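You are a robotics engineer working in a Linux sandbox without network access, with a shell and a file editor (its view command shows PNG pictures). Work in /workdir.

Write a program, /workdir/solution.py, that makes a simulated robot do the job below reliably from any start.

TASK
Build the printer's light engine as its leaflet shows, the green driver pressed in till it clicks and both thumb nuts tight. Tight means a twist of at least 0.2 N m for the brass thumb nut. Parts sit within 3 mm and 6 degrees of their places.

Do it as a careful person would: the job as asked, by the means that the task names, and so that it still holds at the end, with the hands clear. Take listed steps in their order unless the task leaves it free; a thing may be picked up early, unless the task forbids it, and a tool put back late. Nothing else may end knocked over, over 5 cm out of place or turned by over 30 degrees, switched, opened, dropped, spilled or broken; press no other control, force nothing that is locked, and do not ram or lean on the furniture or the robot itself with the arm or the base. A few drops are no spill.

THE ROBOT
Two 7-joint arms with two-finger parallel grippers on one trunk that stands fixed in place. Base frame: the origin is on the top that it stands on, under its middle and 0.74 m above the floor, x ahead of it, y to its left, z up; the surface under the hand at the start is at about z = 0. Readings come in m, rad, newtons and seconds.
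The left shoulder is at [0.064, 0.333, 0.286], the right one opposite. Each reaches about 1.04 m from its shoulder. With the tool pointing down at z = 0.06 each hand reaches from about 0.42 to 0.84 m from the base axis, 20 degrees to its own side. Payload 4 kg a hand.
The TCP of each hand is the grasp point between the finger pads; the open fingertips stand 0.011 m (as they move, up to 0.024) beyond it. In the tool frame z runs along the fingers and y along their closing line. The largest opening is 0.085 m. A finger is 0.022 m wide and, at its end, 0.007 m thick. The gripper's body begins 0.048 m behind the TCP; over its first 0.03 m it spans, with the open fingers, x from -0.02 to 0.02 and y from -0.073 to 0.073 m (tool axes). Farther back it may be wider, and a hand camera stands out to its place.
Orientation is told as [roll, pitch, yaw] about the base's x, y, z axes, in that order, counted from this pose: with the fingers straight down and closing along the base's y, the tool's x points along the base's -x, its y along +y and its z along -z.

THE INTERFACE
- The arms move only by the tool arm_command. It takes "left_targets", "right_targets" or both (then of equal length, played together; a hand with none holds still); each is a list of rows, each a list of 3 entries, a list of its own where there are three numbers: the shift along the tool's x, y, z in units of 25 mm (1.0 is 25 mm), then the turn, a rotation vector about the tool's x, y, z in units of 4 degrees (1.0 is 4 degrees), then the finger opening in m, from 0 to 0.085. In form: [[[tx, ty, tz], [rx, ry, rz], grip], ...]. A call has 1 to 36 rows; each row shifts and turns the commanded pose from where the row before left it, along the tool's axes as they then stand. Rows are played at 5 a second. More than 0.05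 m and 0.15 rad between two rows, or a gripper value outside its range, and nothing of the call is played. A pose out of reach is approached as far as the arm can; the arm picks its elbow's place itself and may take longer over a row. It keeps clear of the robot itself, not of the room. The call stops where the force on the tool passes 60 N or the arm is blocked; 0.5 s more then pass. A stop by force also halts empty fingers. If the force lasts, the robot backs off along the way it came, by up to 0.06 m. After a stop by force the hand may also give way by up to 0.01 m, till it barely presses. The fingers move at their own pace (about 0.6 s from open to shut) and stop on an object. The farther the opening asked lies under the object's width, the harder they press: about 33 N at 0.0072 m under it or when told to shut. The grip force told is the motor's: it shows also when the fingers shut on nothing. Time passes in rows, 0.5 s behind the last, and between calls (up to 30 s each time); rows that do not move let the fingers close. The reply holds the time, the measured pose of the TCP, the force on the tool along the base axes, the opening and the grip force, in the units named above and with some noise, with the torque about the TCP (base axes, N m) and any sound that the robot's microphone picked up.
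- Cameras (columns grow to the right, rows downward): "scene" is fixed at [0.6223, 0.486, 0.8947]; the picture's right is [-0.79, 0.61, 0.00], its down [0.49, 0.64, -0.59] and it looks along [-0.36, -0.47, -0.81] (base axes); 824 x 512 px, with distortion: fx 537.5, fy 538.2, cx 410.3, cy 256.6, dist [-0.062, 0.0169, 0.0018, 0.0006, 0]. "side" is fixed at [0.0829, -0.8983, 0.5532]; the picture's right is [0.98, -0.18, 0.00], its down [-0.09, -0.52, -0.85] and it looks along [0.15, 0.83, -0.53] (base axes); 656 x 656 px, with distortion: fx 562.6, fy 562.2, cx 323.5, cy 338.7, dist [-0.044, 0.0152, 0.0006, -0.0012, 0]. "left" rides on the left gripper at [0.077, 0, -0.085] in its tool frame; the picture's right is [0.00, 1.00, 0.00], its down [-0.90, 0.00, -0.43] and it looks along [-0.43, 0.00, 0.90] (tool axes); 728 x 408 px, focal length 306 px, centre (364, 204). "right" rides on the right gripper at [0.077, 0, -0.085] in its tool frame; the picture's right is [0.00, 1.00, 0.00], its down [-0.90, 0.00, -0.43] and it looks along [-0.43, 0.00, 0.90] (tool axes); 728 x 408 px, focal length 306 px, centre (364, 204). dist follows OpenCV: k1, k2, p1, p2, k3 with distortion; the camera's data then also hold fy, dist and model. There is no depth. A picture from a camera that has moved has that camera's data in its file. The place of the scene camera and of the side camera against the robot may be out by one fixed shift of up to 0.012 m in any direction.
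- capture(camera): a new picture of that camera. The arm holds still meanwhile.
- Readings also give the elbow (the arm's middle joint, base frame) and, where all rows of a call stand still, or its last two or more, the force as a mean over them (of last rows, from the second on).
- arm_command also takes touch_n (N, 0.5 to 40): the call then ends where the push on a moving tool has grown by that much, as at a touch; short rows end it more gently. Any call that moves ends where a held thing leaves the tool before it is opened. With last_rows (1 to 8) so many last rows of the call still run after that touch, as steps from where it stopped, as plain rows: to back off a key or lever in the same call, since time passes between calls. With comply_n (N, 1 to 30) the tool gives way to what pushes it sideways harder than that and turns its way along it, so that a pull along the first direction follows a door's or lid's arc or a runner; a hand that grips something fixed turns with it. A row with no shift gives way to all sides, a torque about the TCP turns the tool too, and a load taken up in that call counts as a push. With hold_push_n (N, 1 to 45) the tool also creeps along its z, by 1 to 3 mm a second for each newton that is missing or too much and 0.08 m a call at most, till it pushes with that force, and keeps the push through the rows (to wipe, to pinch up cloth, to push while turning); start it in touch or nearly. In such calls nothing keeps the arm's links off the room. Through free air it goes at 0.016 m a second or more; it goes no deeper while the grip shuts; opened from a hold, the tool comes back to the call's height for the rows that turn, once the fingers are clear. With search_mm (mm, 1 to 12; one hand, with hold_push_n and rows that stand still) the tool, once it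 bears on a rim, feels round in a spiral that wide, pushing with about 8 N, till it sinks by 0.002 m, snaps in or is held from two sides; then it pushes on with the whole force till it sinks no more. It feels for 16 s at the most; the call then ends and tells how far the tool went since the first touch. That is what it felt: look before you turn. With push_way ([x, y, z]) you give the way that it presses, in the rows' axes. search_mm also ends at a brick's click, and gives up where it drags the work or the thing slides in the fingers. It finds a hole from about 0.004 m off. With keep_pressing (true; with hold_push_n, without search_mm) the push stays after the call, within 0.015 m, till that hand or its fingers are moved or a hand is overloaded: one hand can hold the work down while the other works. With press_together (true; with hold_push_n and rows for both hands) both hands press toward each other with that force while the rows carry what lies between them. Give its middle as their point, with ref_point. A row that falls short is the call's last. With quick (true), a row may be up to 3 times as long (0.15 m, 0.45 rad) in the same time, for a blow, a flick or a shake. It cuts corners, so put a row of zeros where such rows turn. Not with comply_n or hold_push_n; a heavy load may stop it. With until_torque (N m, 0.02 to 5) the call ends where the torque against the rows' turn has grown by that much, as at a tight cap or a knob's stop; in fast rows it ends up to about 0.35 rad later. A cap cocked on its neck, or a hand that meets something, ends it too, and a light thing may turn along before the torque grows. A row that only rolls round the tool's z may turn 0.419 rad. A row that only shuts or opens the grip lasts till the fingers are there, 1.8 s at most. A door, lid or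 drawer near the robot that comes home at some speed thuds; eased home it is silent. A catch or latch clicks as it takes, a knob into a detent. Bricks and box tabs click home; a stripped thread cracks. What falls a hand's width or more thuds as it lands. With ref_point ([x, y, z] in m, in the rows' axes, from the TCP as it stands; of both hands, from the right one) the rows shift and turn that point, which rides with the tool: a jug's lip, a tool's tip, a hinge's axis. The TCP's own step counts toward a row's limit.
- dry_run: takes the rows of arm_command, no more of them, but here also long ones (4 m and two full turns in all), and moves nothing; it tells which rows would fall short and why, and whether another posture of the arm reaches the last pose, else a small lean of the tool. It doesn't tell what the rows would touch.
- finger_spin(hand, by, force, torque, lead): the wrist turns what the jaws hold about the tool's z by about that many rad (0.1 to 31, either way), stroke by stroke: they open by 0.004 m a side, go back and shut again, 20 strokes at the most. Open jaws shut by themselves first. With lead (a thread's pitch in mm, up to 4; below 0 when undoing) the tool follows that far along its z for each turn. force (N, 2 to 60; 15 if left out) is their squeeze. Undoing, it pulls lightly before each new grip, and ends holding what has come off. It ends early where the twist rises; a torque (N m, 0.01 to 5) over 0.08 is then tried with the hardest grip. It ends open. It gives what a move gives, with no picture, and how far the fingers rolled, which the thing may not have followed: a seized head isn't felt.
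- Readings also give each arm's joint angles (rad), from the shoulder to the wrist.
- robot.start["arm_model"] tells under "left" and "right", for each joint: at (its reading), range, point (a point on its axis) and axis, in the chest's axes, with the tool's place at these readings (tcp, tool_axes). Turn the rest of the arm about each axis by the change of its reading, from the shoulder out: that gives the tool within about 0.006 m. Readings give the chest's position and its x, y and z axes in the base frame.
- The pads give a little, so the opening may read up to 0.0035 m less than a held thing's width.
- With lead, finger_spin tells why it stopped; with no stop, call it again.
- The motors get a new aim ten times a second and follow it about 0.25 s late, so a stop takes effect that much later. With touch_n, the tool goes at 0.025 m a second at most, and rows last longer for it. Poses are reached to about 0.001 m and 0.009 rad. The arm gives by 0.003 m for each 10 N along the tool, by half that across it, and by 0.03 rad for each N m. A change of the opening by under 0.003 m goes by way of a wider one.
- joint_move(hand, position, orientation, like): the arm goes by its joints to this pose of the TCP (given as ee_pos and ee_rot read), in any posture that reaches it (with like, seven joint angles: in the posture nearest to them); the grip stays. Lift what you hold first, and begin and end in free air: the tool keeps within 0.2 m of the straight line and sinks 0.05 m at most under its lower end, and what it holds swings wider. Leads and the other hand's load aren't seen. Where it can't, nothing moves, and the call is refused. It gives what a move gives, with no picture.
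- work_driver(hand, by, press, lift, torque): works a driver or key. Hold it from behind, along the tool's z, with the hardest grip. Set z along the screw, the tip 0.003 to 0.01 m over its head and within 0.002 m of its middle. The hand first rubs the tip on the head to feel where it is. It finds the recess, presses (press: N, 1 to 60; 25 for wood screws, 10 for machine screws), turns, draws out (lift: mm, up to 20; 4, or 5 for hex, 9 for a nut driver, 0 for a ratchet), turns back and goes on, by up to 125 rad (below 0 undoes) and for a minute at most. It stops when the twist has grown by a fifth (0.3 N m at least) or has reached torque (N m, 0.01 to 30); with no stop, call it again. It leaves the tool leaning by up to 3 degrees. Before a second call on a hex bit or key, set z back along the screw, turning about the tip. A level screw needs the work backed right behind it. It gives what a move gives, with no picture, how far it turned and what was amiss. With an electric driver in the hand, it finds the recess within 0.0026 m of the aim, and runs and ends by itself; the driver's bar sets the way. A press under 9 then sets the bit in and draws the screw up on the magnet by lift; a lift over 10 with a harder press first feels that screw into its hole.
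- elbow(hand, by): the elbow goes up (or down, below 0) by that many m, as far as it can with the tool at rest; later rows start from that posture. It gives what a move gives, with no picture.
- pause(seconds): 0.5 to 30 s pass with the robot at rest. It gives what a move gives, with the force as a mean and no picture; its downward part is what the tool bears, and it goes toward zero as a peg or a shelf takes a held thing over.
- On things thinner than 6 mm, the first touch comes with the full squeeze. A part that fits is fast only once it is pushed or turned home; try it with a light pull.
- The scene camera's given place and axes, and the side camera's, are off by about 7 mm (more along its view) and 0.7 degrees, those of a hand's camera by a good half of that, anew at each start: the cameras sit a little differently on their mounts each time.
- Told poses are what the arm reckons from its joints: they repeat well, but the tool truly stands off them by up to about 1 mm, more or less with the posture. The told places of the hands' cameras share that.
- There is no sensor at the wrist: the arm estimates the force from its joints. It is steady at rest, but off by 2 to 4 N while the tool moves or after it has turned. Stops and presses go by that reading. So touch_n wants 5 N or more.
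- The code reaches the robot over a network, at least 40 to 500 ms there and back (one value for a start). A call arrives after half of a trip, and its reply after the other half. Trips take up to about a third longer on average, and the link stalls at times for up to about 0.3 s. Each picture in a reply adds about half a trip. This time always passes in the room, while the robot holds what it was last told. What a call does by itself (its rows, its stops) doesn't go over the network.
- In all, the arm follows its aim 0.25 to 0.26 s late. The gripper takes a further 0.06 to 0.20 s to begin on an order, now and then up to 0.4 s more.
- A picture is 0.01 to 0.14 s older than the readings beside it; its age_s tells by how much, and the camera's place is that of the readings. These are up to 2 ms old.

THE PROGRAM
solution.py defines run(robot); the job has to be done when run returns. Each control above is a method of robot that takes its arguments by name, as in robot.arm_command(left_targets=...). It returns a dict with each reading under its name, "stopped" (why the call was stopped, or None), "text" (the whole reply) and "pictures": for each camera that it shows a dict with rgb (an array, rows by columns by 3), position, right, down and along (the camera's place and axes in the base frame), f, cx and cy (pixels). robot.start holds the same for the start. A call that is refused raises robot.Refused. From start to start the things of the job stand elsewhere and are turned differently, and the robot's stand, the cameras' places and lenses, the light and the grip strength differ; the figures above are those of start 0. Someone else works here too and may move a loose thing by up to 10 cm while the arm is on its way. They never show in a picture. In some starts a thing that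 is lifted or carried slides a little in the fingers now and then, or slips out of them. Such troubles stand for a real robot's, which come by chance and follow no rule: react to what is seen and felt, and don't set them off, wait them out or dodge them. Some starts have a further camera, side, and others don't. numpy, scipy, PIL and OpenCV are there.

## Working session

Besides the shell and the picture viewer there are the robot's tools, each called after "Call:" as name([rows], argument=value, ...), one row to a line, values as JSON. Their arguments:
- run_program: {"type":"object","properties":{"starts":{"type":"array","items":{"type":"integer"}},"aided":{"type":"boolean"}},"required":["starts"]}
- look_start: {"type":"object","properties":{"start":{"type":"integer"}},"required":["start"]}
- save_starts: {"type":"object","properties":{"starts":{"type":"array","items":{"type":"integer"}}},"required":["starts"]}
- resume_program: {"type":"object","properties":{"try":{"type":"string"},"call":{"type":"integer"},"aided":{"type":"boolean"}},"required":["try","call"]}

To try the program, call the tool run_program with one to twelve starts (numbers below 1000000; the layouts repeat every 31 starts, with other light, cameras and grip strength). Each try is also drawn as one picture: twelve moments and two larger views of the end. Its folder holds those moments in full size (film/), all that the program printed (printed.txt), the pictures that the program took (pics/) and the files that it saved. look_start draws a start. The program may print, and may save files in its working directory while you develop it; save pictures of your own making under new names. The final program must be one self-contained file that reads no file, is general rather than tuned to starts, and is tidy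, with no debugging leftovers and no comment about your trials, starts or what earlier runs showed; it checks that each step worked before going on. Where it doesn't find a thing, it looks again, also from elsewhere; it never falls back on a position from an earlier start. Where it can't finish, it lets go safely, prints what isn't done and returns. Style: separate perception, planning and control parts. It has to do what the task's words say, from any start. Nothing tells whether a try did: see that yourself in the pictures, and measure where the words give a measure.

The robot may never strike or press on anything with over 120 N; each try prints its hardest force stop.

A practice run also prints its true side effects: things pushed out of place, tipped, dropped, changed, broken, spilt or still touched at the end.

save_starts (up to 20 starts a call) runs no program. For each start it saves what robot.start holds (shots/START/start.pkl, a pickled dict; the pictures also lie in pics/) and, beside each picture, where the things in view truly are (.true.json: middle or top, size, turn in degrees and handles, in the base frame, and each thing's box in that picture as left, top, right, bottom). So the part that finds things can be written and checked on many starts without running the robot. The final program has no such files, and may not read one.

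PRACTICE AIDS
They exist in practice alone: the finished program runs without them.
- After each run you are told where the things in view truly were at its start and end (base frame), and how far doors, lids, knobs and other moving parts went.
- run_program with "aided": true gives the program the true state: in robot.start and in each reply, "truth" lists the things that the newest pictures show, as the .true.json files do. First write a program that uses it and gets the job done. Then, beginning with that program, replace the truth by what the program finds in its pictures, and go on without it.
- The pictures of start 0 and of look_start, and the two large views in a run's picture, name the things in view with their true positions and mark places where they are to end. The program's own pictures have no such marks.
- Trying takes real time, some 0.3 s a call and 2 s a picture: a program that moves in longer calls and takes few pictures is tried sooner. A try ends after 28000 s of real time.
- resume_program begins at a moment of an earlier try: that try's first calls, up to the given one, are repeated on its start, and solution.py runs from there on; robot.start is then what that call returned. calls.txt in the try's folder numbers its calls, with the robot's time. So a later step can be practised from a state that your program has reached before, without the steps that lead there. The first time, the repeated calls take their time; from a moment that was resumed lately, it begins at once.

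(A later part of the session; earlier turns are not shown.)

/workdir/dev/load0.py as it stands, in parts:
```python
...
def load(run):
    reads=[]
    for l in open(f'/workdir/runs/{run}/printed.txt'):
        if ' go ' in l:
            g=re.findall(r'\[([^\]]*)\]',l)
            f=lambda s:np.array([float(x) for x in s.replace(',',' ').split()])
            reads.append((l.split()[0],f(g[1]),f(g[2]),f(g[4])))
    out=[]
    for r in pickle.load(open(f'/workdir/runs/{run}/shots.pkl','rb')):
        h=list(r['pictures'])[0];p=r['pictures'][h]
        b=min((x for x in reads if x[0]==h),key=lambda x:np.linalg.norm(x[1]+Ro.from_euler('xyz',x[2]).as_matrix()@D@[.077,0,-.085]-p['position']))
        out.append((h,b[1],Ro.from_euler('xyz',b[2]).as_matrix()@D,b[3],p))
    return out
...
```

View /workdir/v/a.png

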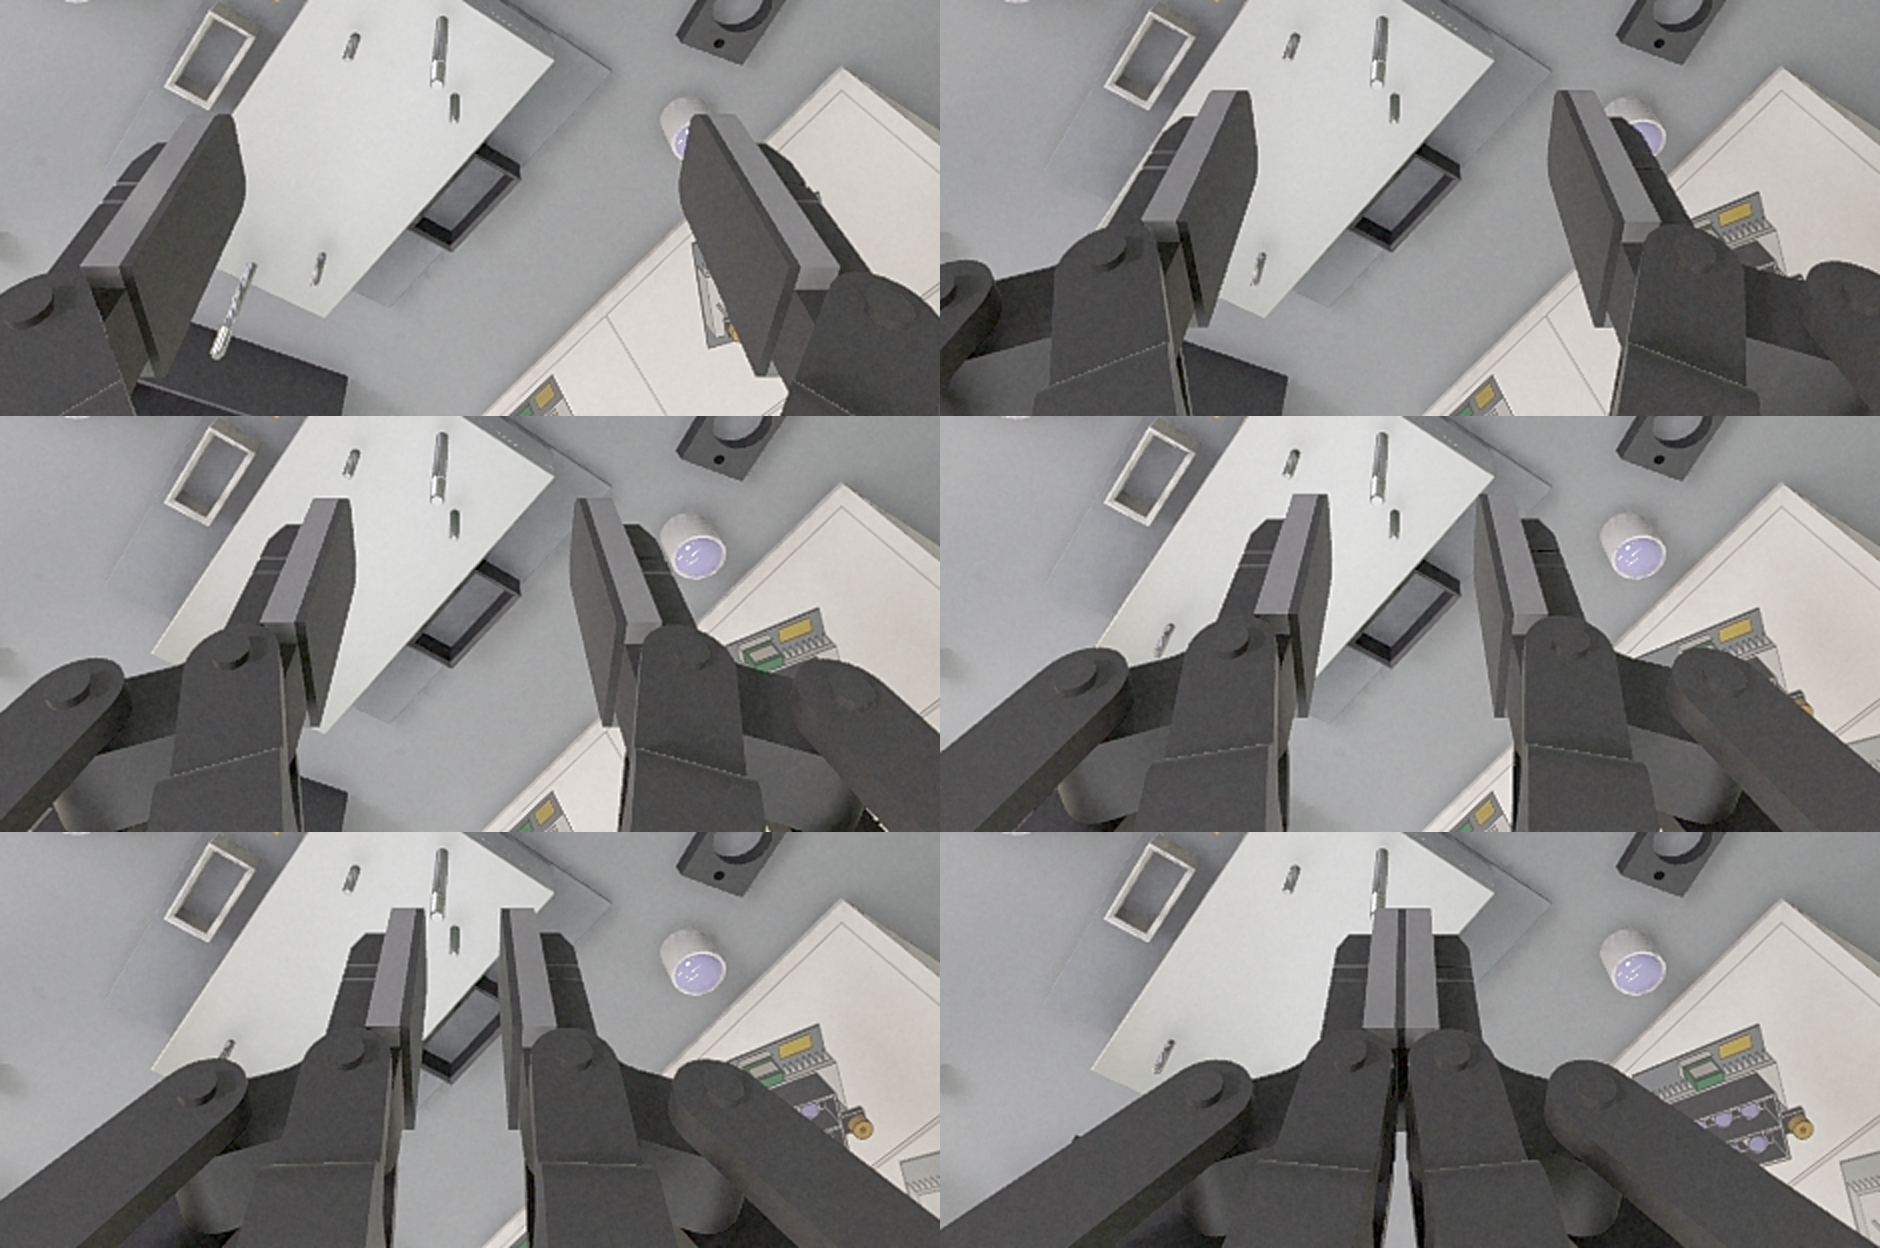

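View /workdir/v/b.png

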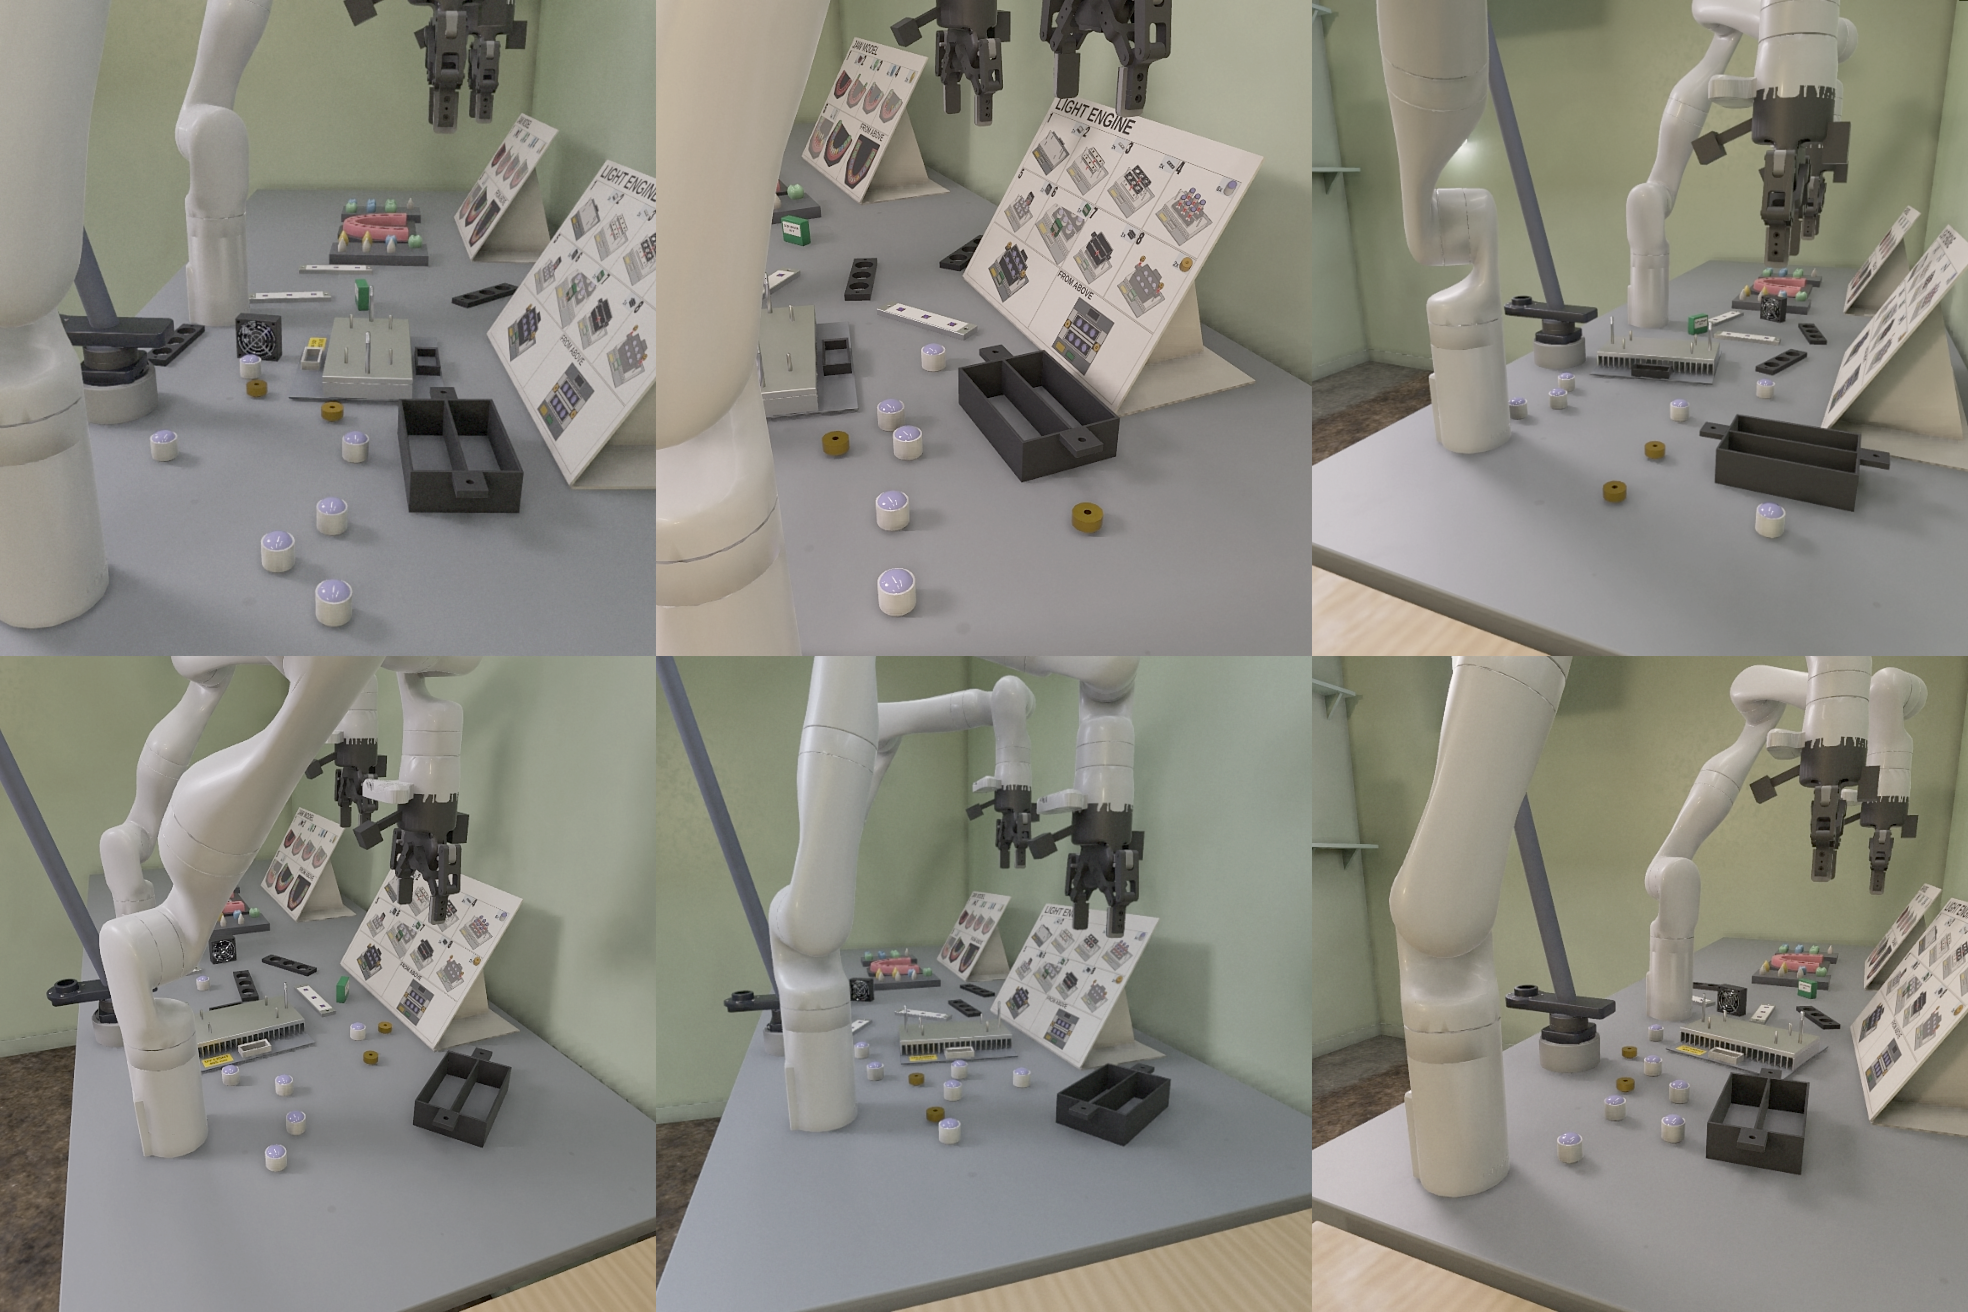

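```bash
cd /workdir; mkdir -p src; cat > src/00_head.py <<'E'
"""Builds the printer's light engine as its leaflet shows.

The file has five parts: geometry, shapes, perception, planning and control.
Lengths are in m, angles in rad, and poses are 4 x 4 matrices in the base frame.
"""
import itertools

import cv2
import numpy as np
from scipy import ndimage
from scipy.spatial.transform import Rotation

MM = 0.001
DEG = np.pi / 180
HANDS = ("left", "right")


# =============================================================================
# GEOMETRY
# =============================================================================

def pose(x=0.0, y=0.0, z=0.0, yaw=0.0):
    c, s = np.cos(yaw), np.sin(yaw)
    return np.array([[c, -s, 0, x], [s, c, 0, y], [0, 0, 1, z], [0, 0, 0, 1.0]])


def twist(shift=(0, 0, 0), turn=(0, 0, 0)):
    """The pose made of a shift and a rotation vector."""
    frame = np.eye(4)
    frame[:3, :3] = cv2.Rodrigues(np.array(turn, float))[0]
    frame[:3, 3] = shift
    return frame


def inverse(frame):
    back = np.eye(4)
    back[:3, :3] = frame[:3, :3].T
    back[:3, 3] = -frame[:3, :3].T @ frame[:3, 3]
    return back


def apply(frame, points):
    return np.asarray(points, float) @ frame[:3, :3].T + frame[:3, 3]


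def raised(frame, height):
    return pose(z=height) @ frame


def heading(frame):
    return np.arctan2(frame[1, 0], frame[0, 0])


def turn_of(frame):
    return Rotation.from_matrix(frame[:3, :3]).as_rotvec()


def apart(first, second):
    """The distance and the angle between two poses."""
    between = inverse(first) @ second
    return np.linalg.norm(between[:3, 3]), np.linalg.norm(turn_of(between))


def wrap(angle, period=2 * np.pi):
    return (angle + period / 2) % period - period / 2


def unit(vectors):
    return vectors / np.maximum(np.linalg.norm(vectors, axis=-1, keepdims=True), 1e-12)


TOOL_DOWN = np.diag([-1.0, 1.0, -1.0, 1.0])


def told_tool(reading, hand):
    frame = twist(reading[hand + "_ee_pos"])
    frame[:3, :3] = Rotation.from_euler("xyz", reading[hand + "_ee_rot"]).as_matrix()
    return frame @ TOOL_DOWN


E
cat > src/10_shape.py <<'E'
# =============================================================================
# SHAPES
# =============================================================================

class Shape:
    """A rigid thing as boxes and upright cylinders, with the edges that a camera sees of it.

    The building methods take millimetres.
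    """

    def __init__(self, spacing=2.5):
        self.spacing = spacing
        self.points = np.zeros((0, 3))
        self.tangents = np.zeros((0, 3))
        self.boxes = []
        self.cylinders = []

    def _add(self, points, tangents):
        self.points = np.vstack([self.points, points * MM])
        self.tangents = np.vstack([self.tangents, unit(tangents)])
        return self

    def line(self, start, end):
        start, span = np.array(start, float), np.subtract(end, start)
        count = max(1, int(np.linalg.norm(span) / self.spacing))
        along = (np.arange(count)[:, None] + 0.75) / (count + 0.5)
        return self._add(start + along * span, np.tile(span, (count, 1)))

    def rectangle(self, x, y, z, length, width):
        corners = [(x + i * length / 2, y + j * width / 2, z)
                   for i, j in ((1, 1), (-1, 1), (-1, -1), (1, -1))]
        for start, end in zip(corners, corners[1:] + corners[:1]):
            self.line(start, end)
        return self

    def circle(self, x, y, z, diameter):
        count = max(12, int(1.5 * np.pi * diameter / self.spacing))
        angles = np.arange(count) * 2 * np.pi / count
        c, s = np.cos(angles), np.sin(angles)
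        return self._add(np.c_[x + diameter / 2 * c, y + diameter / 2 * s, z + 0 * c],
                         np.c_[-s, c, 0 * c])

    def solid(self, x, y, bottom, top, length, width):
        """A box that hides what is behind it, but whose edges aren't used."""
        self.boxes.append(np.array([[x - length / 2, y - width / 2, bottom],
                                    [x + length / 2, y + width / 2, top]]) * MM)
        return self

    def cage(self, x, y, bottom, top, length, width):
        """The twelve edges of a box."""
        for i, j in itertools.product((-0.5, 0.5), repeat=2):
            self.line((x + i * length, y + j * width, bottom), (x + i * length, y + j * width, top))
        return self.rectangle(x, y, bottom, length, width).rectangle(x, y, top, length, width)

    def box(self, *measures):
        return self.solid(*measures).cage(*measures)

    def walls(self, x, y, bottom, top, length, width, wall):
        """Four walls round an open well."""
        for side in (-0.5, 0.5):
            self.solid(x + side * (length - wall), y, bottom, top, wall, width)
            self.solid(x, y + side * (width - wall), bottom, top, length, wall)
        return self.cage(x, y, bottom, top, length, width)

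    def cylinder(self, x, y, bottom, top, diameter):
        self.cylinders.append(np.array([x, y, bottom, top, diameter / 2]) * MM)
        return self

    def edges(self, eye):
        """Points and tangents of all edges, with the cylinders' outlines as seen from the eye."""
        points, tangents = [self.points], [self.tangents]
        for x, y, bottom, top, radius in self.cylinders:
            distance = np.hypot(eye[0] - x, eye[1] - y)
            if distance < 1.5 * radius:
                continue
            heights = np.arange(bottom + 1.5 * MM, top - MM, self.spacing * MM)
            for side in (-1, 1):
                angle = np.arctan2(eye[1] - y, eye[0] - x) + side * np.arccos(radius / distance)
                points.append(np.c_[0 * heights + x + radius * np.cos(angle),
                                    0 * heights + y + radius * np.sin(angle), heights])
                tangents.append(np.tile([0.0, 0.0, 1.0], (len(heights), 1)))
        return np.vstack(points), np.vstack(tangents)

    def hides(self, points, eye, margin):
        """Which points the solids, grown by the margin, hide from the eye."""
        rays = eye - points
        rays[np.abs(rays) < 1e-9] = 1e-9
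        hidden = np.zeros(len(points), bool)
        for low, high in self.boxes:
            first, second = (low - margin - points) / rays, (high + margin - points) / rays
            enter = np.minimum(first, second).max(axis=1)
            leave = np.maximum(first, second).min(axis=1)
            hidden |= np.maximum(enter, 0) < np.minimum(leave, 1)
        for x, y, bottom, top, radius in self.cylinders:
            offset = points[:, :2] - (x, y)
            square = (rays[:, :2] ** 2).sum(axis=1)
            nearest = -(offset * rays[:, :2]).sum(axis=1) / square
            half = np.sqrt(np.maximum(
                nearest ** 2 - ((offset ** 2).sum(axis=1) - (radius + margin) ** 2) / square, 0))
            first = (bottom - margin - points[:, 2]) / rays[:, 2]
            second = (top + margin - points[:, 2]) / rays[:, 2]
            enter = np.maximum(nearest - half, np.minimum(first, second))
            leave = np.minimum(nearest + half, np.maximum(first, second))
            hidden |= np.maximum(enter, 0) < np.minimum(leave, 1)
        return hidden


E
cat > dev/core0.py <<'E'
exec(open('/workdir/src/00_head.py').read());exec(open('/workdir/src/10_shape.py').read())
np.set_printoptions(precision=3,suppress=True,linewidth=200)
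def fingertip(w): return np.sqrt(0.0575**2-(w/2-0.0057)**2)-0.033
def fingers(w):
    s=Shape();t=fingertip(w)/MM;h=w/2/MM
    for k in(-1,1):
        s.solid(0,k*(h+3.7),t-37.5,t,22,7.4).solid(0,k*(h+11),t-45,t-3,15,9)
        s.solid(0,k*(h+9),t-70,t-36,30,18).solid(0,k*(h+28),t-70,t-42,30,30)
    return s.solid(0,0,-80,-36,40,146)
a=np.radians(25.47)
MOUNT=np.array([[0,-np.cos(a),-np.sin(a),.077],[1,0,0,0],[0,-np.sin(a),np.cos(a),-.085],[0,0,0,1]])
class View:
    def __init__(s,pic,off,w=0.0852):
        s.rgb=pic['rgb'];s.img=cv2.GaussianBlur(pic['rgb'].astype(np.float32),(0,0),0.6)
        s.f=pic['f'];s.c=np.array([pic['cx'],pic['cy']])-0.5
        T=np.eye(4);T[:3,:3]=Rotation.from_matrix(np.array([pic['right'],pic['down'],pic['along']]).T).as_matrix();T[:3,3]=pic['position']-np.array(off)
        s.told=T;s.tool=T@inverse(MOUNT);s.fingers=fingers(w)
    def px(s,c):return c[...,:2]/np.maximum(c[...,2:],1e-3)*s.f+s.c
def visible(v,shape,M,block):
    eye=inverse(M)[:3,3]
    P,T=shape.edges(eye)
    ok=~shape.hides(P,eye,-0.15*MM)
    C=apply(M,P);uv=v.px(C)
    ok&=(C[:,2]>0.02)&(uv[:,0]>4)&(uv[:,0]<723)&(uv[:,1]>4)&(uv[:,1]<403)
    for sh,Mb,m in block:
        I=inverse(Mb);ok&=~sh.hides(apply(I,C),I[:3,3],m)
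    return P,T,ok
def measure(v,uv,tan,reach):
    n=np.c_[-tan[:,1],tan[:,0]]
    st=np.arange(-reach-1,reach+1.01,0.5)
    prof=0
    for k in(-1,0,1):
        g=(uv[:,None]+st[None,:,None]*n[:,None]+k*tan[:,None]).astype(np.float32)
        prof=prof+cv2.remap(v.img,g[...,0],g[...,1],cv2.INTER_LINEAR,borderMode=cv2.BORDER_REPLICATE)/3
    g=np.sqrt(((prof[:,2:]-prof[:,:-2])**2).mean(2));st=st[1:-1]
    pk=(g[:,1:-1]>=g[:,:-2])&(g[:,1:-1]>g[:,2:])
    sc=pk*g[:,1:-1]/(g[:,1:-1]+8)*np.exp(-0.5*(st[1:-1]/(0.7*reach))**2)
    i=sc.argmax(1)+1;r=np.arange(len(i))
    a,b,c=g[r,i-1],g[r,i],g[r,i+1]
    d=st[i]+0.5*0.5*(a-c)/np.minimum(a-2*b+c,-1e-6)
    w=np.where(sc.max(1)>0,np.clip((b-1.5)/6,0,1),0)
    return n,np.where(w>0,d,0),w
def solve(build,sigma,reaches,x=None):
    """build(x)-> list of (view,shape,M,block)"""
    sigma=np.array(sigma);x=np.zeros(len(sigma)) if x is None else x
    for reach in reaches:
        base=build(x);obs=[]
        for v,sh,M,bl in base:
            P,T,ok=visible(v,sh,M,bl)
            uv=v.px(apply(M,P));t=v.px(apply(M,P+T*1e-4))-uv
            n,d,w=measure(v,uv,unit(t),reach)
            w=w*ok*np.clip(np.linalg.norm(t,axis=1)*10*sh.spacing/3,0,1)
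            obs.append((uv,n,d,w))
        J=[]
        for k in range(len(x)):
            e=x.copy();e[k]+=sigma[k]*1e-5;col=[]
            for (v,sh,M,bl),(uv,n,d,w) in zip(build(e),obs):
                P,_=sh.edges(inverse(M)[:3,3])
                if len(P)!=len(uv):col.append(np.zeros(len(uv)));continue
                col.append(((v.px(apply(M,P))-uv)*n).sum(1)*1e5)
            J.append(np.concatenate(col))
        J=np.array(J).T;d=np.concatenate([o[2] for o in obs]);w0=np.concatenate([o[3] for o in obs])
        J[w0==0]=0
        dx=np.zeros(len(x))
        for it in range(5):
            r=d-J@dx;w=w0/(1+(r/(0.25*reach))**2)**2/0.5**2
            H=J.T@(J*w[:,None])+np.eye(len(x))
            dx=np.linalg.solve(H,J.T@(w*d)-x/sigma)
        x=x+dx*sigma
    print('rms',np.sqrt((w*r*r).sum()/w.sum()),'n',(w0>0).sum(),'inl',((w0>0)&(abs(r)<0.7)).sum())
    return x,np.sqrt(np.diag(np.linalg.inv(H)))*sigma
def draw(sights,sc=3,crop=True):
    v=sights[0][0]
    im=cv2.resize((255*(v.rgb[...,::-1]/255.)**.65).astype(np.uint8),None,fx=sc,fy=sc,interpolation=cv2.INTER_CUBIC);al=[]
    for v,sh,M,bl in sights:
        P,T,ok=visible(v,sh,M,bl);uv=(v.px(apply(M,P[ok]))+.5)*sc-.5;al.append(uv)
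        for p in uv:cv2.circle(im,tuple(np.round(p*16).astype(int)),12,(0,0,255),-1,cv2.LINE_AA,4)
    al=np.vstack(al)
    if crop and len(al):
        lo=np.maximum(al.min(0)-25,0).astype(int);hi=(al.max(0)+25).astype(int);im=im[lo[1]:hi[1],lo[0]:hi[0]]
    return im
def pack(ims,name,W=1900):
    x=y=h=0;pos=[]
    for i in ims:
        if x+i.shape[1]>W and x:x=0;y+=h;h=0
        pos.append((x,y));x+=i.shape[1]+3;h=max(h,i.shape[0]+3)
    S=np.zeros((y+h,max(p[0]+i.shape[1] for p,i in zip(pos,ims)),3),np.uint8)
    for (x,y),i in zip(pos,ims):S[y:y+i.shape[0],x:x+i.shape[1]]=i
    cv2.imwrite(f'/workdir/v/{name}.png',S)
E
cat > dev/dims.py <<'E'
from core0 import *
from load0 import load
import pickle
OFF=[.00035,.00125,.00015]
S=load('003_start0')[7:]
V=[View(s[4],OFF) for s in S]
d0=dict(bz=4.01,tl=214.1,tw=108.1,tz=33.6,px=64,py=28,pd=5,pz=53.3,sx=94,sd=6,wy=-78,wl=53,ww=25.1,wz=18,wil=48,wiw=20.1,ky=79,kl=67,kw=32,kz=18,kil=62,kiw=27,lx=-69,ly=-78,ll=48,lw=24)
def sink(d):
    s=Shape()
    s.solid(0,0,0,d['bz'],220,194).rectangle(0,0,d['bz'],220,194)
    s.solid(0,0,0,d['tz'],d['tl'],d['tw']).rectangle(0,0,d['tz'],d['tl'],d['tw'])
    for i in(-1,1):
        for j in(-1,1):s.cylinder(i*d['px'],j*d['py'],34,53,d['pd'])
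        s.cylinder(i*d['sx'],0,34,88,d['sd'])
    s.walls(0,d['wy'],4,d['wz'],d['wl'],d['ww'],2.5).rectangle(0,d['wy'],d['wz'],d['wil'],d['wiw'])
    s.walls(0,d['ky'],4,d['kz'],d['kl'],d['kw'],2.5).rectangle(0,d['ky'],d['kz'],d['kil'],d['kiw'])
    s.rectangle(d['lx'],d['ly'],d['bz']+.2,d['ll'],d['lw'])
    return s
def build(x):
    sh=sink({k:v+x[10+i] for i,(k,v) in enumerate(d0.items())})
    E=twist(x[:3],x[3:6]);B=pose(.312+x[6],-.0405+x[7],x[8],-93*DEG+x[9])
    return [(v,sh,inverse(v.told@E)@B,[(v.fingers,inverse(MOUNT@E),0.002)]) for v in V]
sig=[.004]*3+[.007]*3+[.002,.002,.0007,.02]+[2]*len(d0)
x=np.zeros(len(sig));x[:6]=np.array([1.1563,1.4939,1.2611,6.0662,-1.665,-0.9129])/1000
x,sd=solve(build,sig,[3,3,2,2,1.5,1.5],x)
print(x[:10]*1000,sd[:10]*1000)
for i,(k,v) in enumerate(d0.items()):print(k,round(v+x[10+i],2),round(sd[10+i],2),end='; ')
B=build(x)
pack([draw([B[i]],3) for i in(1,7)],'a')
E
cd dev; time python3 dims.py
```

```text
rms 0.1966789544381393 n 4704 inl 3906
[ 1.4835  1.4983 -0.0779  4.9308 -1.1986 -1.5449 -0.4691 -0.1826  0.2601  0.6492] [0.0754 0.0694 0.0634 0.3091 0.3504 0.2349 0.0123 0.0138 0.5737 0.2793]
bz 5.93 0.58; tl 215.34 0.07; tw 109.65 0.03; tz 34.55 0.57; px 64.31 0.04; py 28.06 0.04; pd 4.9 0.05; pz 53.3 2.0; sx 94.51 0.04; sd 6.0 0.05; wy -78.52 0.03; wl 53.21 0.08; ww 25.07 0.05; wz 17.89 0.58; wil 46.48 0.1; wiw 19.83 0.08; ky 79.67 0.03; kl 67.95 0.1; kw 32.56 0.06; kz 17.37 0.58; kil 61.72 0.1; kiw 27.52 0.08; lx -68.5 0.05; ly -78.4 0.04; ll 50.4 0.09; lw 24.28 0.08; 
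real	0m2.256s
user	0m2.510s
sys	0m0.190s
```

View /workdir/v/a.png

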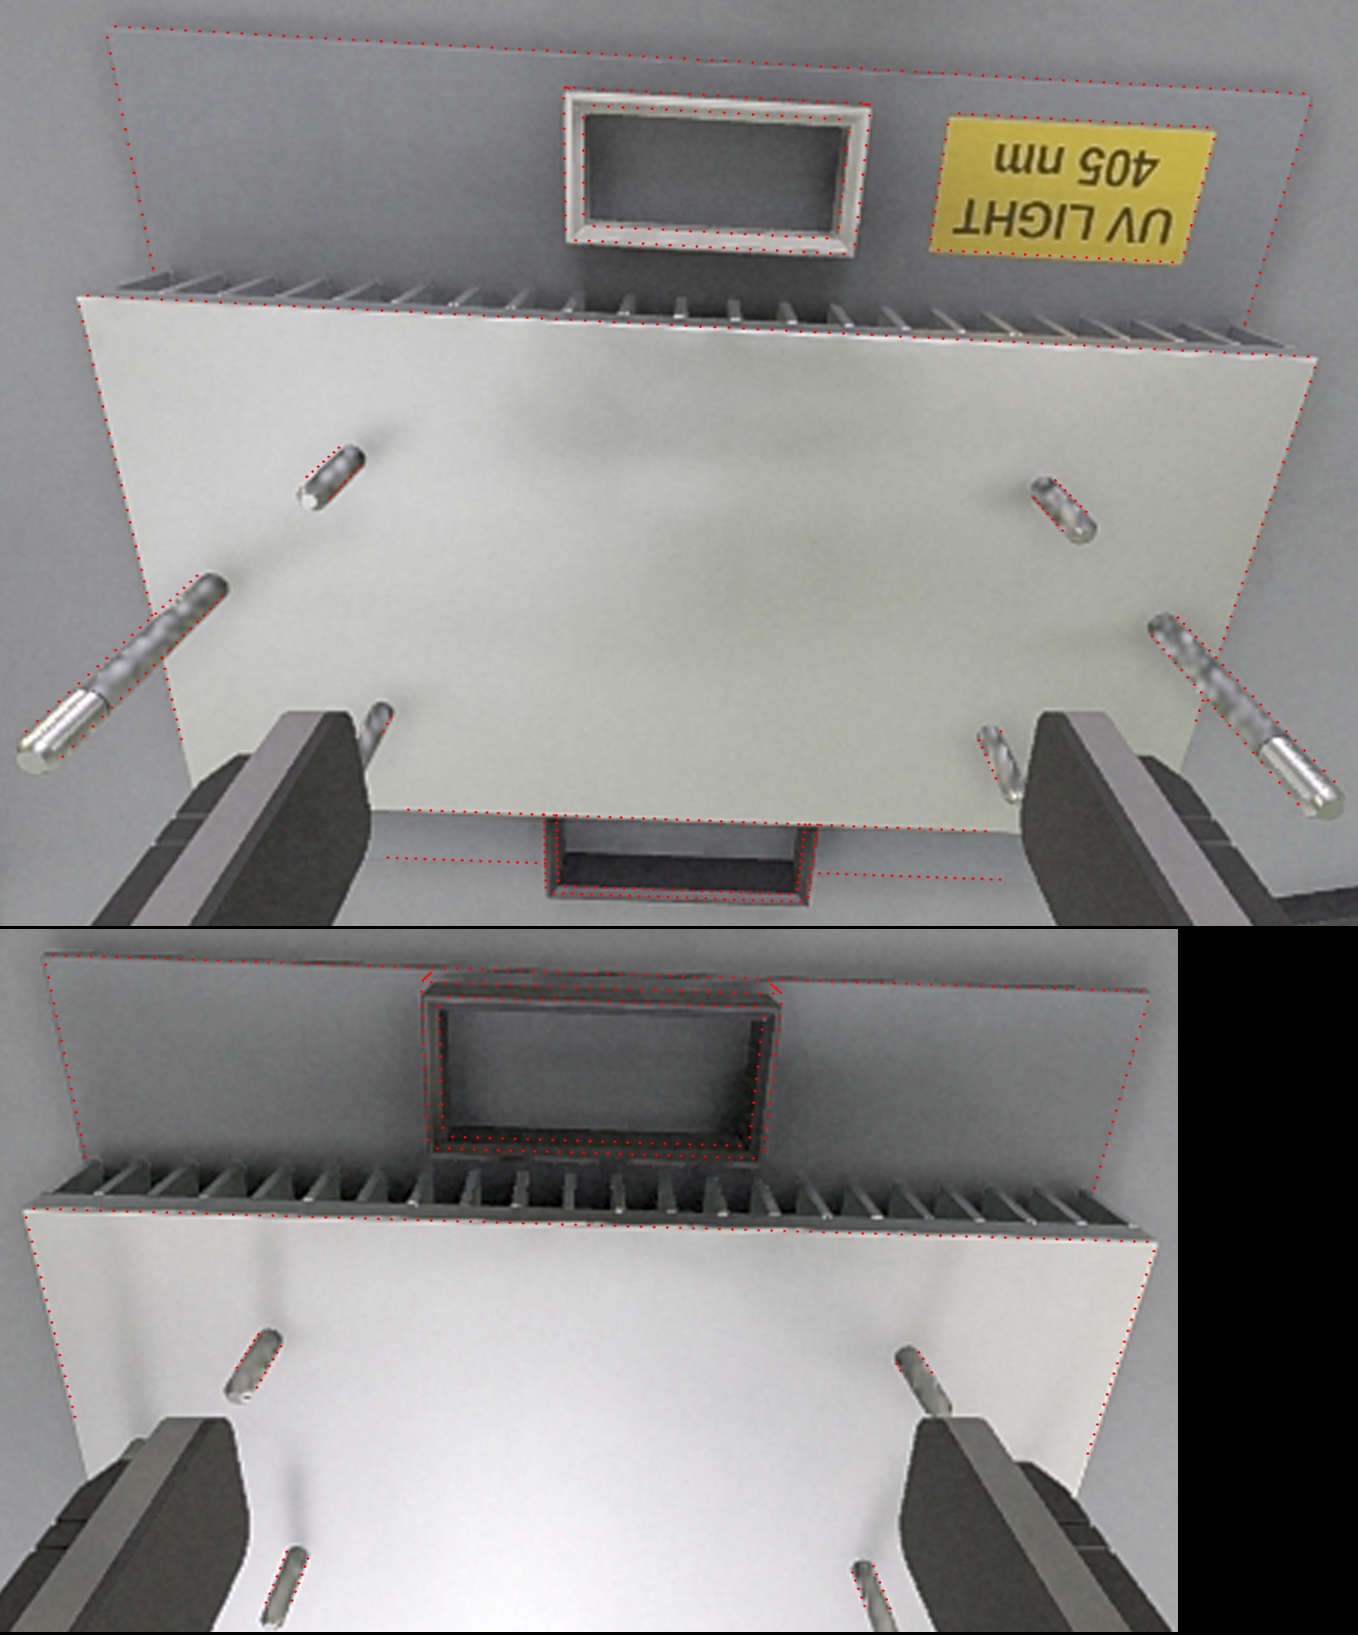

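```bash
cd /workdir/dev; cat > dims.py <<'E'
from core0 import *
from load0 import load
import pickle
OFF=[.00035,.00125,.00015]
S=load('003_start0')[7:]
V=[View(s[4],OFF) for s in S]
V.append(View(pickle.load(open('../shots/0/start.pkl','rb'))['pictures']['left'],OFF))
V.append(View(pickle.load(open('../runs/006_start0/shots.pkl','rb'))[0][1]['pictures']['left'],OFF))
d0=dict(bz=6.01,tl=215.1,tw=109.6,tz=34.4,px=64.3,py=28,pd=5,sx=94.5,sd=6,wy=-78.5,wl=53.2,ww=25.2,wz=18,wiz=16,wil=47,wiw=19.1,ky=79.6,kl=68,kw=32.8,kz=17.4,kiz=16,kil=61.7,kiw=26.5,lx=-68.5,ly=-78.4,ll=50.4,lw=24.2)
def sink(d):
    s=Shape()
    s.solid(0,0,0,d['bz'],220,194).rectangle(0,0,d['bz'],220,194)
    s.solid(0,0,0,d['tz'],d['tl'],d['tw']).rectangle(0,0,d['tz'],d['tl'],d['tw'])
    for i in(-1,1):
        for j in(-1,1):s.cylinder(i*d['px'],j*d['py'],34,53,d['pd'])
        s.cylinder(i*d['sx'],0,34,88,d['sd'])
    s.walls(0,d['wy'],6,d['wz'],d['wl'],d['ww'],1.5).rectangle(0,d['wy'],d['wiz'],d['wil'],d['wiw'])
    s.walls(0,d['ky'],6,d['kz'],d['kl'],d['kw'],1.5).rectangle(0,d['ky'],d['kiz'],d['kil'],d['kiw'])
    s.rectangle(d['lx'],d['ly'],d['bz']+.2,d['ll'],d['lw'])
    return s
import copy
n=len(V)
def build(x):
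    sh=sink({k:v+x[13+3*n+i] for i,(k,v) in enumerate(d0.items())})
    E=twist(x[:3],x[3:6]);B=pose(.312+x[6],-.0405+x[7],x[8],-93*DEG+x[9]);out=[]
    for i,v in enumerate(V):
        v=copy.copy(v);v.f+=x[10];v.c=v.c+x[11:13]
        out.append((v,sh,inverse(twist(x[13+3*i:][:3])@v.told@E)@B,[(v.fingers,inverse(MOUNT@E),0.002)]))
    return out
for fs,ps in((3,1e-6),(3,3e-4),(1e-3,3e-4)):
    sig=[.004]*3+[.007]*3+[.002,.002,.00001,.02]+[fs]*3+[ps]*3*n+[2]*len(d0)
    x=np.zeros(len(sig));x[:8]=np.array([1.4835,1.4983,-0.0779,4.9308,-1.1986,-1.5449,-0.4691,-0.1826])/1000
    x,sd=solve(build,sig,[2,2,1.5,1.5],x)
    print(x[:10]*1000,x[10:13],sd[10:13]);print((x[13:13+3*n].reshape(-1,3).T*1000).round(2))
    for i,(k,v) in enumerate(d0.items()):print(k,round(v+x[13+3*n+i],2),end='; ')
    print()
E
time python3 dims.py
```

```text
rms 0.19729197881724653 n 6387 inl 5417
[ 1.5402  0.8713  0.1435  5.9891 -1.0581 -1.1397 -0.4792 -0.1603 -0.0001  0.4032] [ 0.9225  0.1694 -0.8249] [0.1821 0.1298 0.1673]
[[ 0. -0.  0.  0.  0. -0.  0. -0.  0. -0.]
 [ 0. -0. -0.  0. -0. -0. -0. -0.  0. -0.]
 [ 0.  0.  0.  0.  0.  0. -0. -0.  0.  0.]]
bz 5.56; tl 215.09; tw 109.62; tz 34.17; px 64.22; py 28.11; pd 4.93; sx 94.29; sd 5.96; wy -78.25; wl 53.06; ww 24.96; wz 17.83; wiz 16.46; wil 46.76; wiw 18.71; ky 79.74; kl 67.89; kw 32.62; kz 16.63; kiz 15.22; kil 62.4; kiw 26.56; lx -68.47; ly -78.05; ll 50.38; lw 24.2; 
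rms 0.16901365614646782 n 6453 inl 5647
[ 1.3072  1.3207  0.8485  7.5633 -0.851  -0.8057 -0.547  -0.153   0.0001  0.1917] [-0.1836 -0.1101 -0.631 ] [0.3285 0.1459 0.2549]
[[-0.06 -0.47  0.52 -0.05 -0.06 -0.14 -0.29  0.05  0.63 -0.12]
 [ 0.03 -0.06 -0.27  0.08 -0.13 -0.13  0.08 -0.02 -0.06  0.49]
 [ 0.04  0.01 -0.08 -0.13  0.22  0.21 -0.3  -0.51  0.41  0.08]]
bz 6.06; tl 215.82; tw 110.09; tz 33.58; px 64.19; py 28.14; pd 4.97; sx 94.25; sd 5.96; wy -78.32; wl 53.03; ww 24.98; wz 17.98; wiz 16.62; wil 46.73; wiw 18.66; ky 79.84; kl 68.22; kw 32.72; kz 16.47; kiz 15.11; kil 62.27; kiw 26.57; lx -68.24; ly -78.26; ll 50.27; lw 24.2; 
rms 0.16935909545414765 n 6434 inl 5632
[ 1.3089  1.4772  0.5592  6.3252 -0.5362 -0.8751 -0.538  -0.1517  0.      0.2845] [ 0. -0. -0.] [0.001 0.001 0.001]
[[-0.02 -0.43  0.22 -0.   -0.02 -0.1  -0.32  0.05  0.68 -0.05]
 [ 0.03 -0.06 -0.26  0.08 -0.1  -0.14  0.08 -0.03 -0.04  0.45]
 [ 0.05 -0.06 -0.11 -0.11  0.24  0.15 -0.3  -0.55  0.57  0.09]]
bz 6.06; tl 215.88; tw 110.09; tz 33.62; px 64.23; py 28.13; pd 4.94; sx 94.3; sd 5.97; wy -78.31; wl 53.05; ww 24.98; wz 18.01; wiz 16.65; wil 46.76; wiw 18.66; ky 79.99; kl 68.28; kw 32.67; kz 16.36; kiz 14.97; kil 62.33; kiw 26.55; lx -68.26; ly -78.26; ll 50.29; lw 24.2; 
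real	0m5.952s
user	0m7.120s
sys	0m0.191s
```

```bash
cd /workdir/dev; python3 - <<'E'
s=open('dims.py').read()
s=s.replace("px=64.3,py=28,pd=5,sx=94.5,sd=6,wy=-78.5","bl=220.1,bw=194,pd=5,sd=6").replace("lx=-68.5,ly=-78.4,","")
s=s.replace("def sink(d):\n","def sink(d):\n    d=dict(d,px=64,py=28,sx=94,wy=-78,lx=-68,ly=-78)\n").replace("220,194","d['bl'],d['bw']").replace("(3,1e-6),(3,3e-4),(1e-3,3e-4)","(1e-3,4e-4),")
open('dims.py','w').write(s)
E
python3 dims.py
cat > dims2.py <<'E'
from core0 import *
from load0 import load
import pickle,sys
OFF=[.00035,.00125,.00015]
S=load('004_start0')
V=[View(s[4],OFF) for s in S]
EL=twist(np.array([1.31,1.48,.56])*MM,np.array([6.3,-.5,-.9])*MM)
def run(name,mk,d0,idx,P,free_mount=False,E0=EL,reaches=[5,4,3,3,2,2,1.5],show=(0,1)):
    n=len(idx)
    def build(x):
        sh=mk({k:v+x[10+3*n+i] for i,(k,v) in enumerate(d0.items())})
        E=E0@twist(x[:3],x[3:6]);B=pose(P[0]+x[6],P[1]+x[7],x[8],P[2]*DEG+x[9])
        return [(V[j],sh,inverse(twist(x[10+3*i:][:3])@V[j].told@E)@B,[(V[j].fingers,inverse(MOUNT@E),0.002)]) for i,j in enumerate(idx)]
    sig=([.004]*3+[.007]*3 if free_mount else [1e-6]*6)+[.002,.002,.0002,.02]+[3e-4]*3*n+[2]*len(d0)
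    x,sd=solve(build,sig,reaches)
    print(name,x[:10]*1000)
    for i,(k,v) in enumerate(d0.items()):print(k,round(v+x[10+3*n+i],2),round(sd[10+3*n+i],2),end='; ')
    print();B=build(x)
    return [draw([B[i]],3) for i in show],E0@twist(x[:3],x[3:6])
def bar(d):
    s=Shape(2).box(0,0,0,d['h'],d['l'],d['w']).rectangle(0,0,d['h'],d['il'],d['iw'])
    for i in(-1,1):s.circle(i*d['hx'],0,d['h'],d['hd'])
    for i in(-1,0,1):s.rectangle(i*d['lx'],0,d['lz'],d['ls'],d['ls'])
    return s
def holder(d):
    s=Shape(2).box(0,0,0,d['h'],d['l'],d['w'])
    for i in(-1,1):s.circle(i*d['hx'],0,d['h'],d['hd'])
    for i in(-1,0,1):s.circle(i*d['lx'],0,d['h'],d['ld'])
    return s
box=lambda d:Shape(2).box(0,0,0,d['h'],d['l'],d['w'])
def hood(d):
    s=Shape(3).walls(0,0,0,d['h'],d['l'],d['w'],d['t']).solid(0,0,0,d['mh'],d['l']-1,d['mt'])
    s.rectangle(0,0,d['h'],d['l']-2*d['t'],d['w']-2*d['t']).rectangle(0,0,0,d['l']-2*d['t'],d['w']-2*d['t'])
    for i in(-1,1):
        for z in(d['mb'],d['mh']):s.line((-70,i*d['mt']/2,z),(70,i*d['mt']/2,z))
        s.box(i*(d['L']+d['l'])/4,0,d['tb'],d['tt'],(d['L']-d['l'])/2,d['tw']).circle(i*d['hx'],0,d['tt'],d['hd'])
    return s
def lens(d): return Shape(1.5).cylinder(0,0,0,d['h'],d['d']).circle(0,0,0,d['d']).circle(0,0,d['h'],d['d']).circle(0,0,d['h'],d['id']).cylinder(0,0,d['h'],27,19).cylinder(0,0,d['h'],25.5,23).cylinder(0,0,d['h'],28.5,11)
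def nut(d): return Shape(1.5).cylinder(0,0,0,d['h'],d['d']).circle(0,0,0,d['d']).circle(0,0,d['h'],d['d']).circle(0,0,d['h'],d['id'])
ims=[]
ims+=run('bar',bar,dict(h=8.1,l=142.3,w=32.3,il=118.3,iw=28.3,hx=64,hd=6,lx=42,lz=8.5,ls=10.3),[1,2,3,5,6],(.26,.425,33),show=(3,))[0]
ims+=run('holder',holder,dict(h=10.1,l=142.3,w=36.3,hx=64,hd=6,lx=42,ld=29.5),[7,8,9,11],(.434,.171,-79),show=(0,))[0]
ims+=run('driver',box,dict(h=42.1,l=46.1,w=18.1),[1,2,3,4],(.316,.321,-25))[0]
ims+=run('fan',box,dict(h=60.1,l=60.1,w=25.1),[8,9,10,11],(.542,.234,18),show=(1,2))[0]
i,ER=run('hood',hood,dict(h=45.1,l=156.1,w=104,t=3.1,mt=3,mh=45.1,mb=0,L=216.1,tb=32,tt=38.2,tw=30.2,hx=94,hd=8),[12,13,14,15],(.342,-.293,-176),True,twist([-.002,.0,-.002]),[8,8,6,5,4,3,3,2,2,1.5],show=(0,));ims+=i
ims+=run('nut',nut,dict(h=15,d=26,id=6),[16,17],(.284,-.497,0),E0=ER)[0]
ims+=run('lens',lens,dict(h=24,d=28,id=25),[7,8],(.469,.062,0))[0]
ims+=run('lens',lens,dict(h=24,d=28,id=25),[13,15,18],(.423,-.431,0),E0=ER,show=(1,2))[0]
pack(ims,'a')
E
python3 dims2.py
```

```text
rms 0.16769722078222513 n 6153 inl 5525
[ 1.3378  1.5351  1.2285  6.2959 -0.8086 -0.6294 -0.4718 -0.1171  0.     -0.0631] [ 0. -0.  0.] [0.001 0.001 0.001]
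[[-0.16 -0.39  0.16  0.04 -0.   -0.09 -0.03 -0.08  0.49  0.08]
 [ 0.06 -0.01 -0.26  0.12 -0.14  0.03  0.1   0.01 -0.01  0.12]
 [ 0.09  0.09  0.07 -0.11  0.13  0.19 -0.28 -0.5   0.32  0.  ]]
bz 6.34; tl 215.11; tw 109.68; tz 33.78; bl 219.54; bw 193.14; pd 4.93; sd 5.94; wl 52.88; ww 24.9; wz 18.23; wiz 16.88; wil 46.59; wiw 18.58; ky 79.41; kl 67.94; kw 32.55; kz 16.96; kiz 15.63; kil 61.99; kiw 26.41; ll 50.1; lw 24.12; 
rms 0.16835327129429625 n 1416 inl 1282
bar [-0.      0.      0.      0.     -0.      0.     -0.0401  0.3555  0.0747 -1.7709]
h 8.83 0.13; l 142.61 0.24; w 31.61 0.06; il 117.02 0.21; iw 28.34 0.06; hx 64.31 0.12; hd 6.02 0.07; lx 42.18 0.08; lz 9.41 0.14; ls 10.15 0.04; 
rms 0.11809904704976679 n 1776 inl 1752
holder [-0.     -0.      0.      0.     -0.      0.     -0.0495 -0.1793  0.2888  3.4974]
h 9.77 0.06; l 142.52 0.16; w 36.23 0.05; hx 64.23 0.08; hd 5.59 0.06; lx 42.15 0.05; ld 28.72 0.04; 
rms 0.13775023308666667 n 473 inl 472
driver [-0.     -0.      0.      0.     -0.      0.     -0.2233 -0.1182  0.4851 -8.4538]
h 39.74 0.13; l 46.5 0.08; w 18.17 0.05; 
rms 0.14743217509912054 n 619 inl 585
fan [-0.     -0.      0.      0.     -0.      0.     -0.3286 -0.4762  0.1493 -6.6856]
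h 59.68 0.12; l 59.71 0.09; w 24.78 0.06; 
rms 0.16223670595291426 n 1898 inl 1669
hood [-0.8595  0.0149 -1.9114 -2.2742  0.8097 -5.4907  0.3383  0.0478  0.0799  0.4784]
h 45.04 0.23; l 149.47 0.75; w 101.6 0.51; t 0.01 0.02; mt 2.85 0.04; mh 44.98 0.23; mb 7.51 0.18; L 213.21 1.08; tb 42.72 0.23; tt 42.74 0.23; tw 29.56 0.16; hx 94.0 2.0; hd 8.0 2.0; 
rms 0.2122866752221951 n 293 inl 246
nut [-0.     -0.     -0.      0.     -0.      0.      0.147   0.526   0.2046 -0.    ]
h 11.44 0.19; d 26.27 0.09; id 6.17 0.08; 
rms 0.09885345854045924 n 383 inl 361
lens [ 0.     -0.      0.     -0.      0.      0.      1.0273 -2.1387  0.0496  0.    ]
h 21.38 0.08; d 28.57 0.07; id 25.38 0.08; 
rms 0.21112324436251576 n 524 inl 348
lens [-0.     -0.     -0.      0.     -0.      0.     -0.6178  0.9559 -0.0564  0.    ]
h 23.24 0.14; d 25.92 0.07; id 25.89 0.07; 
```

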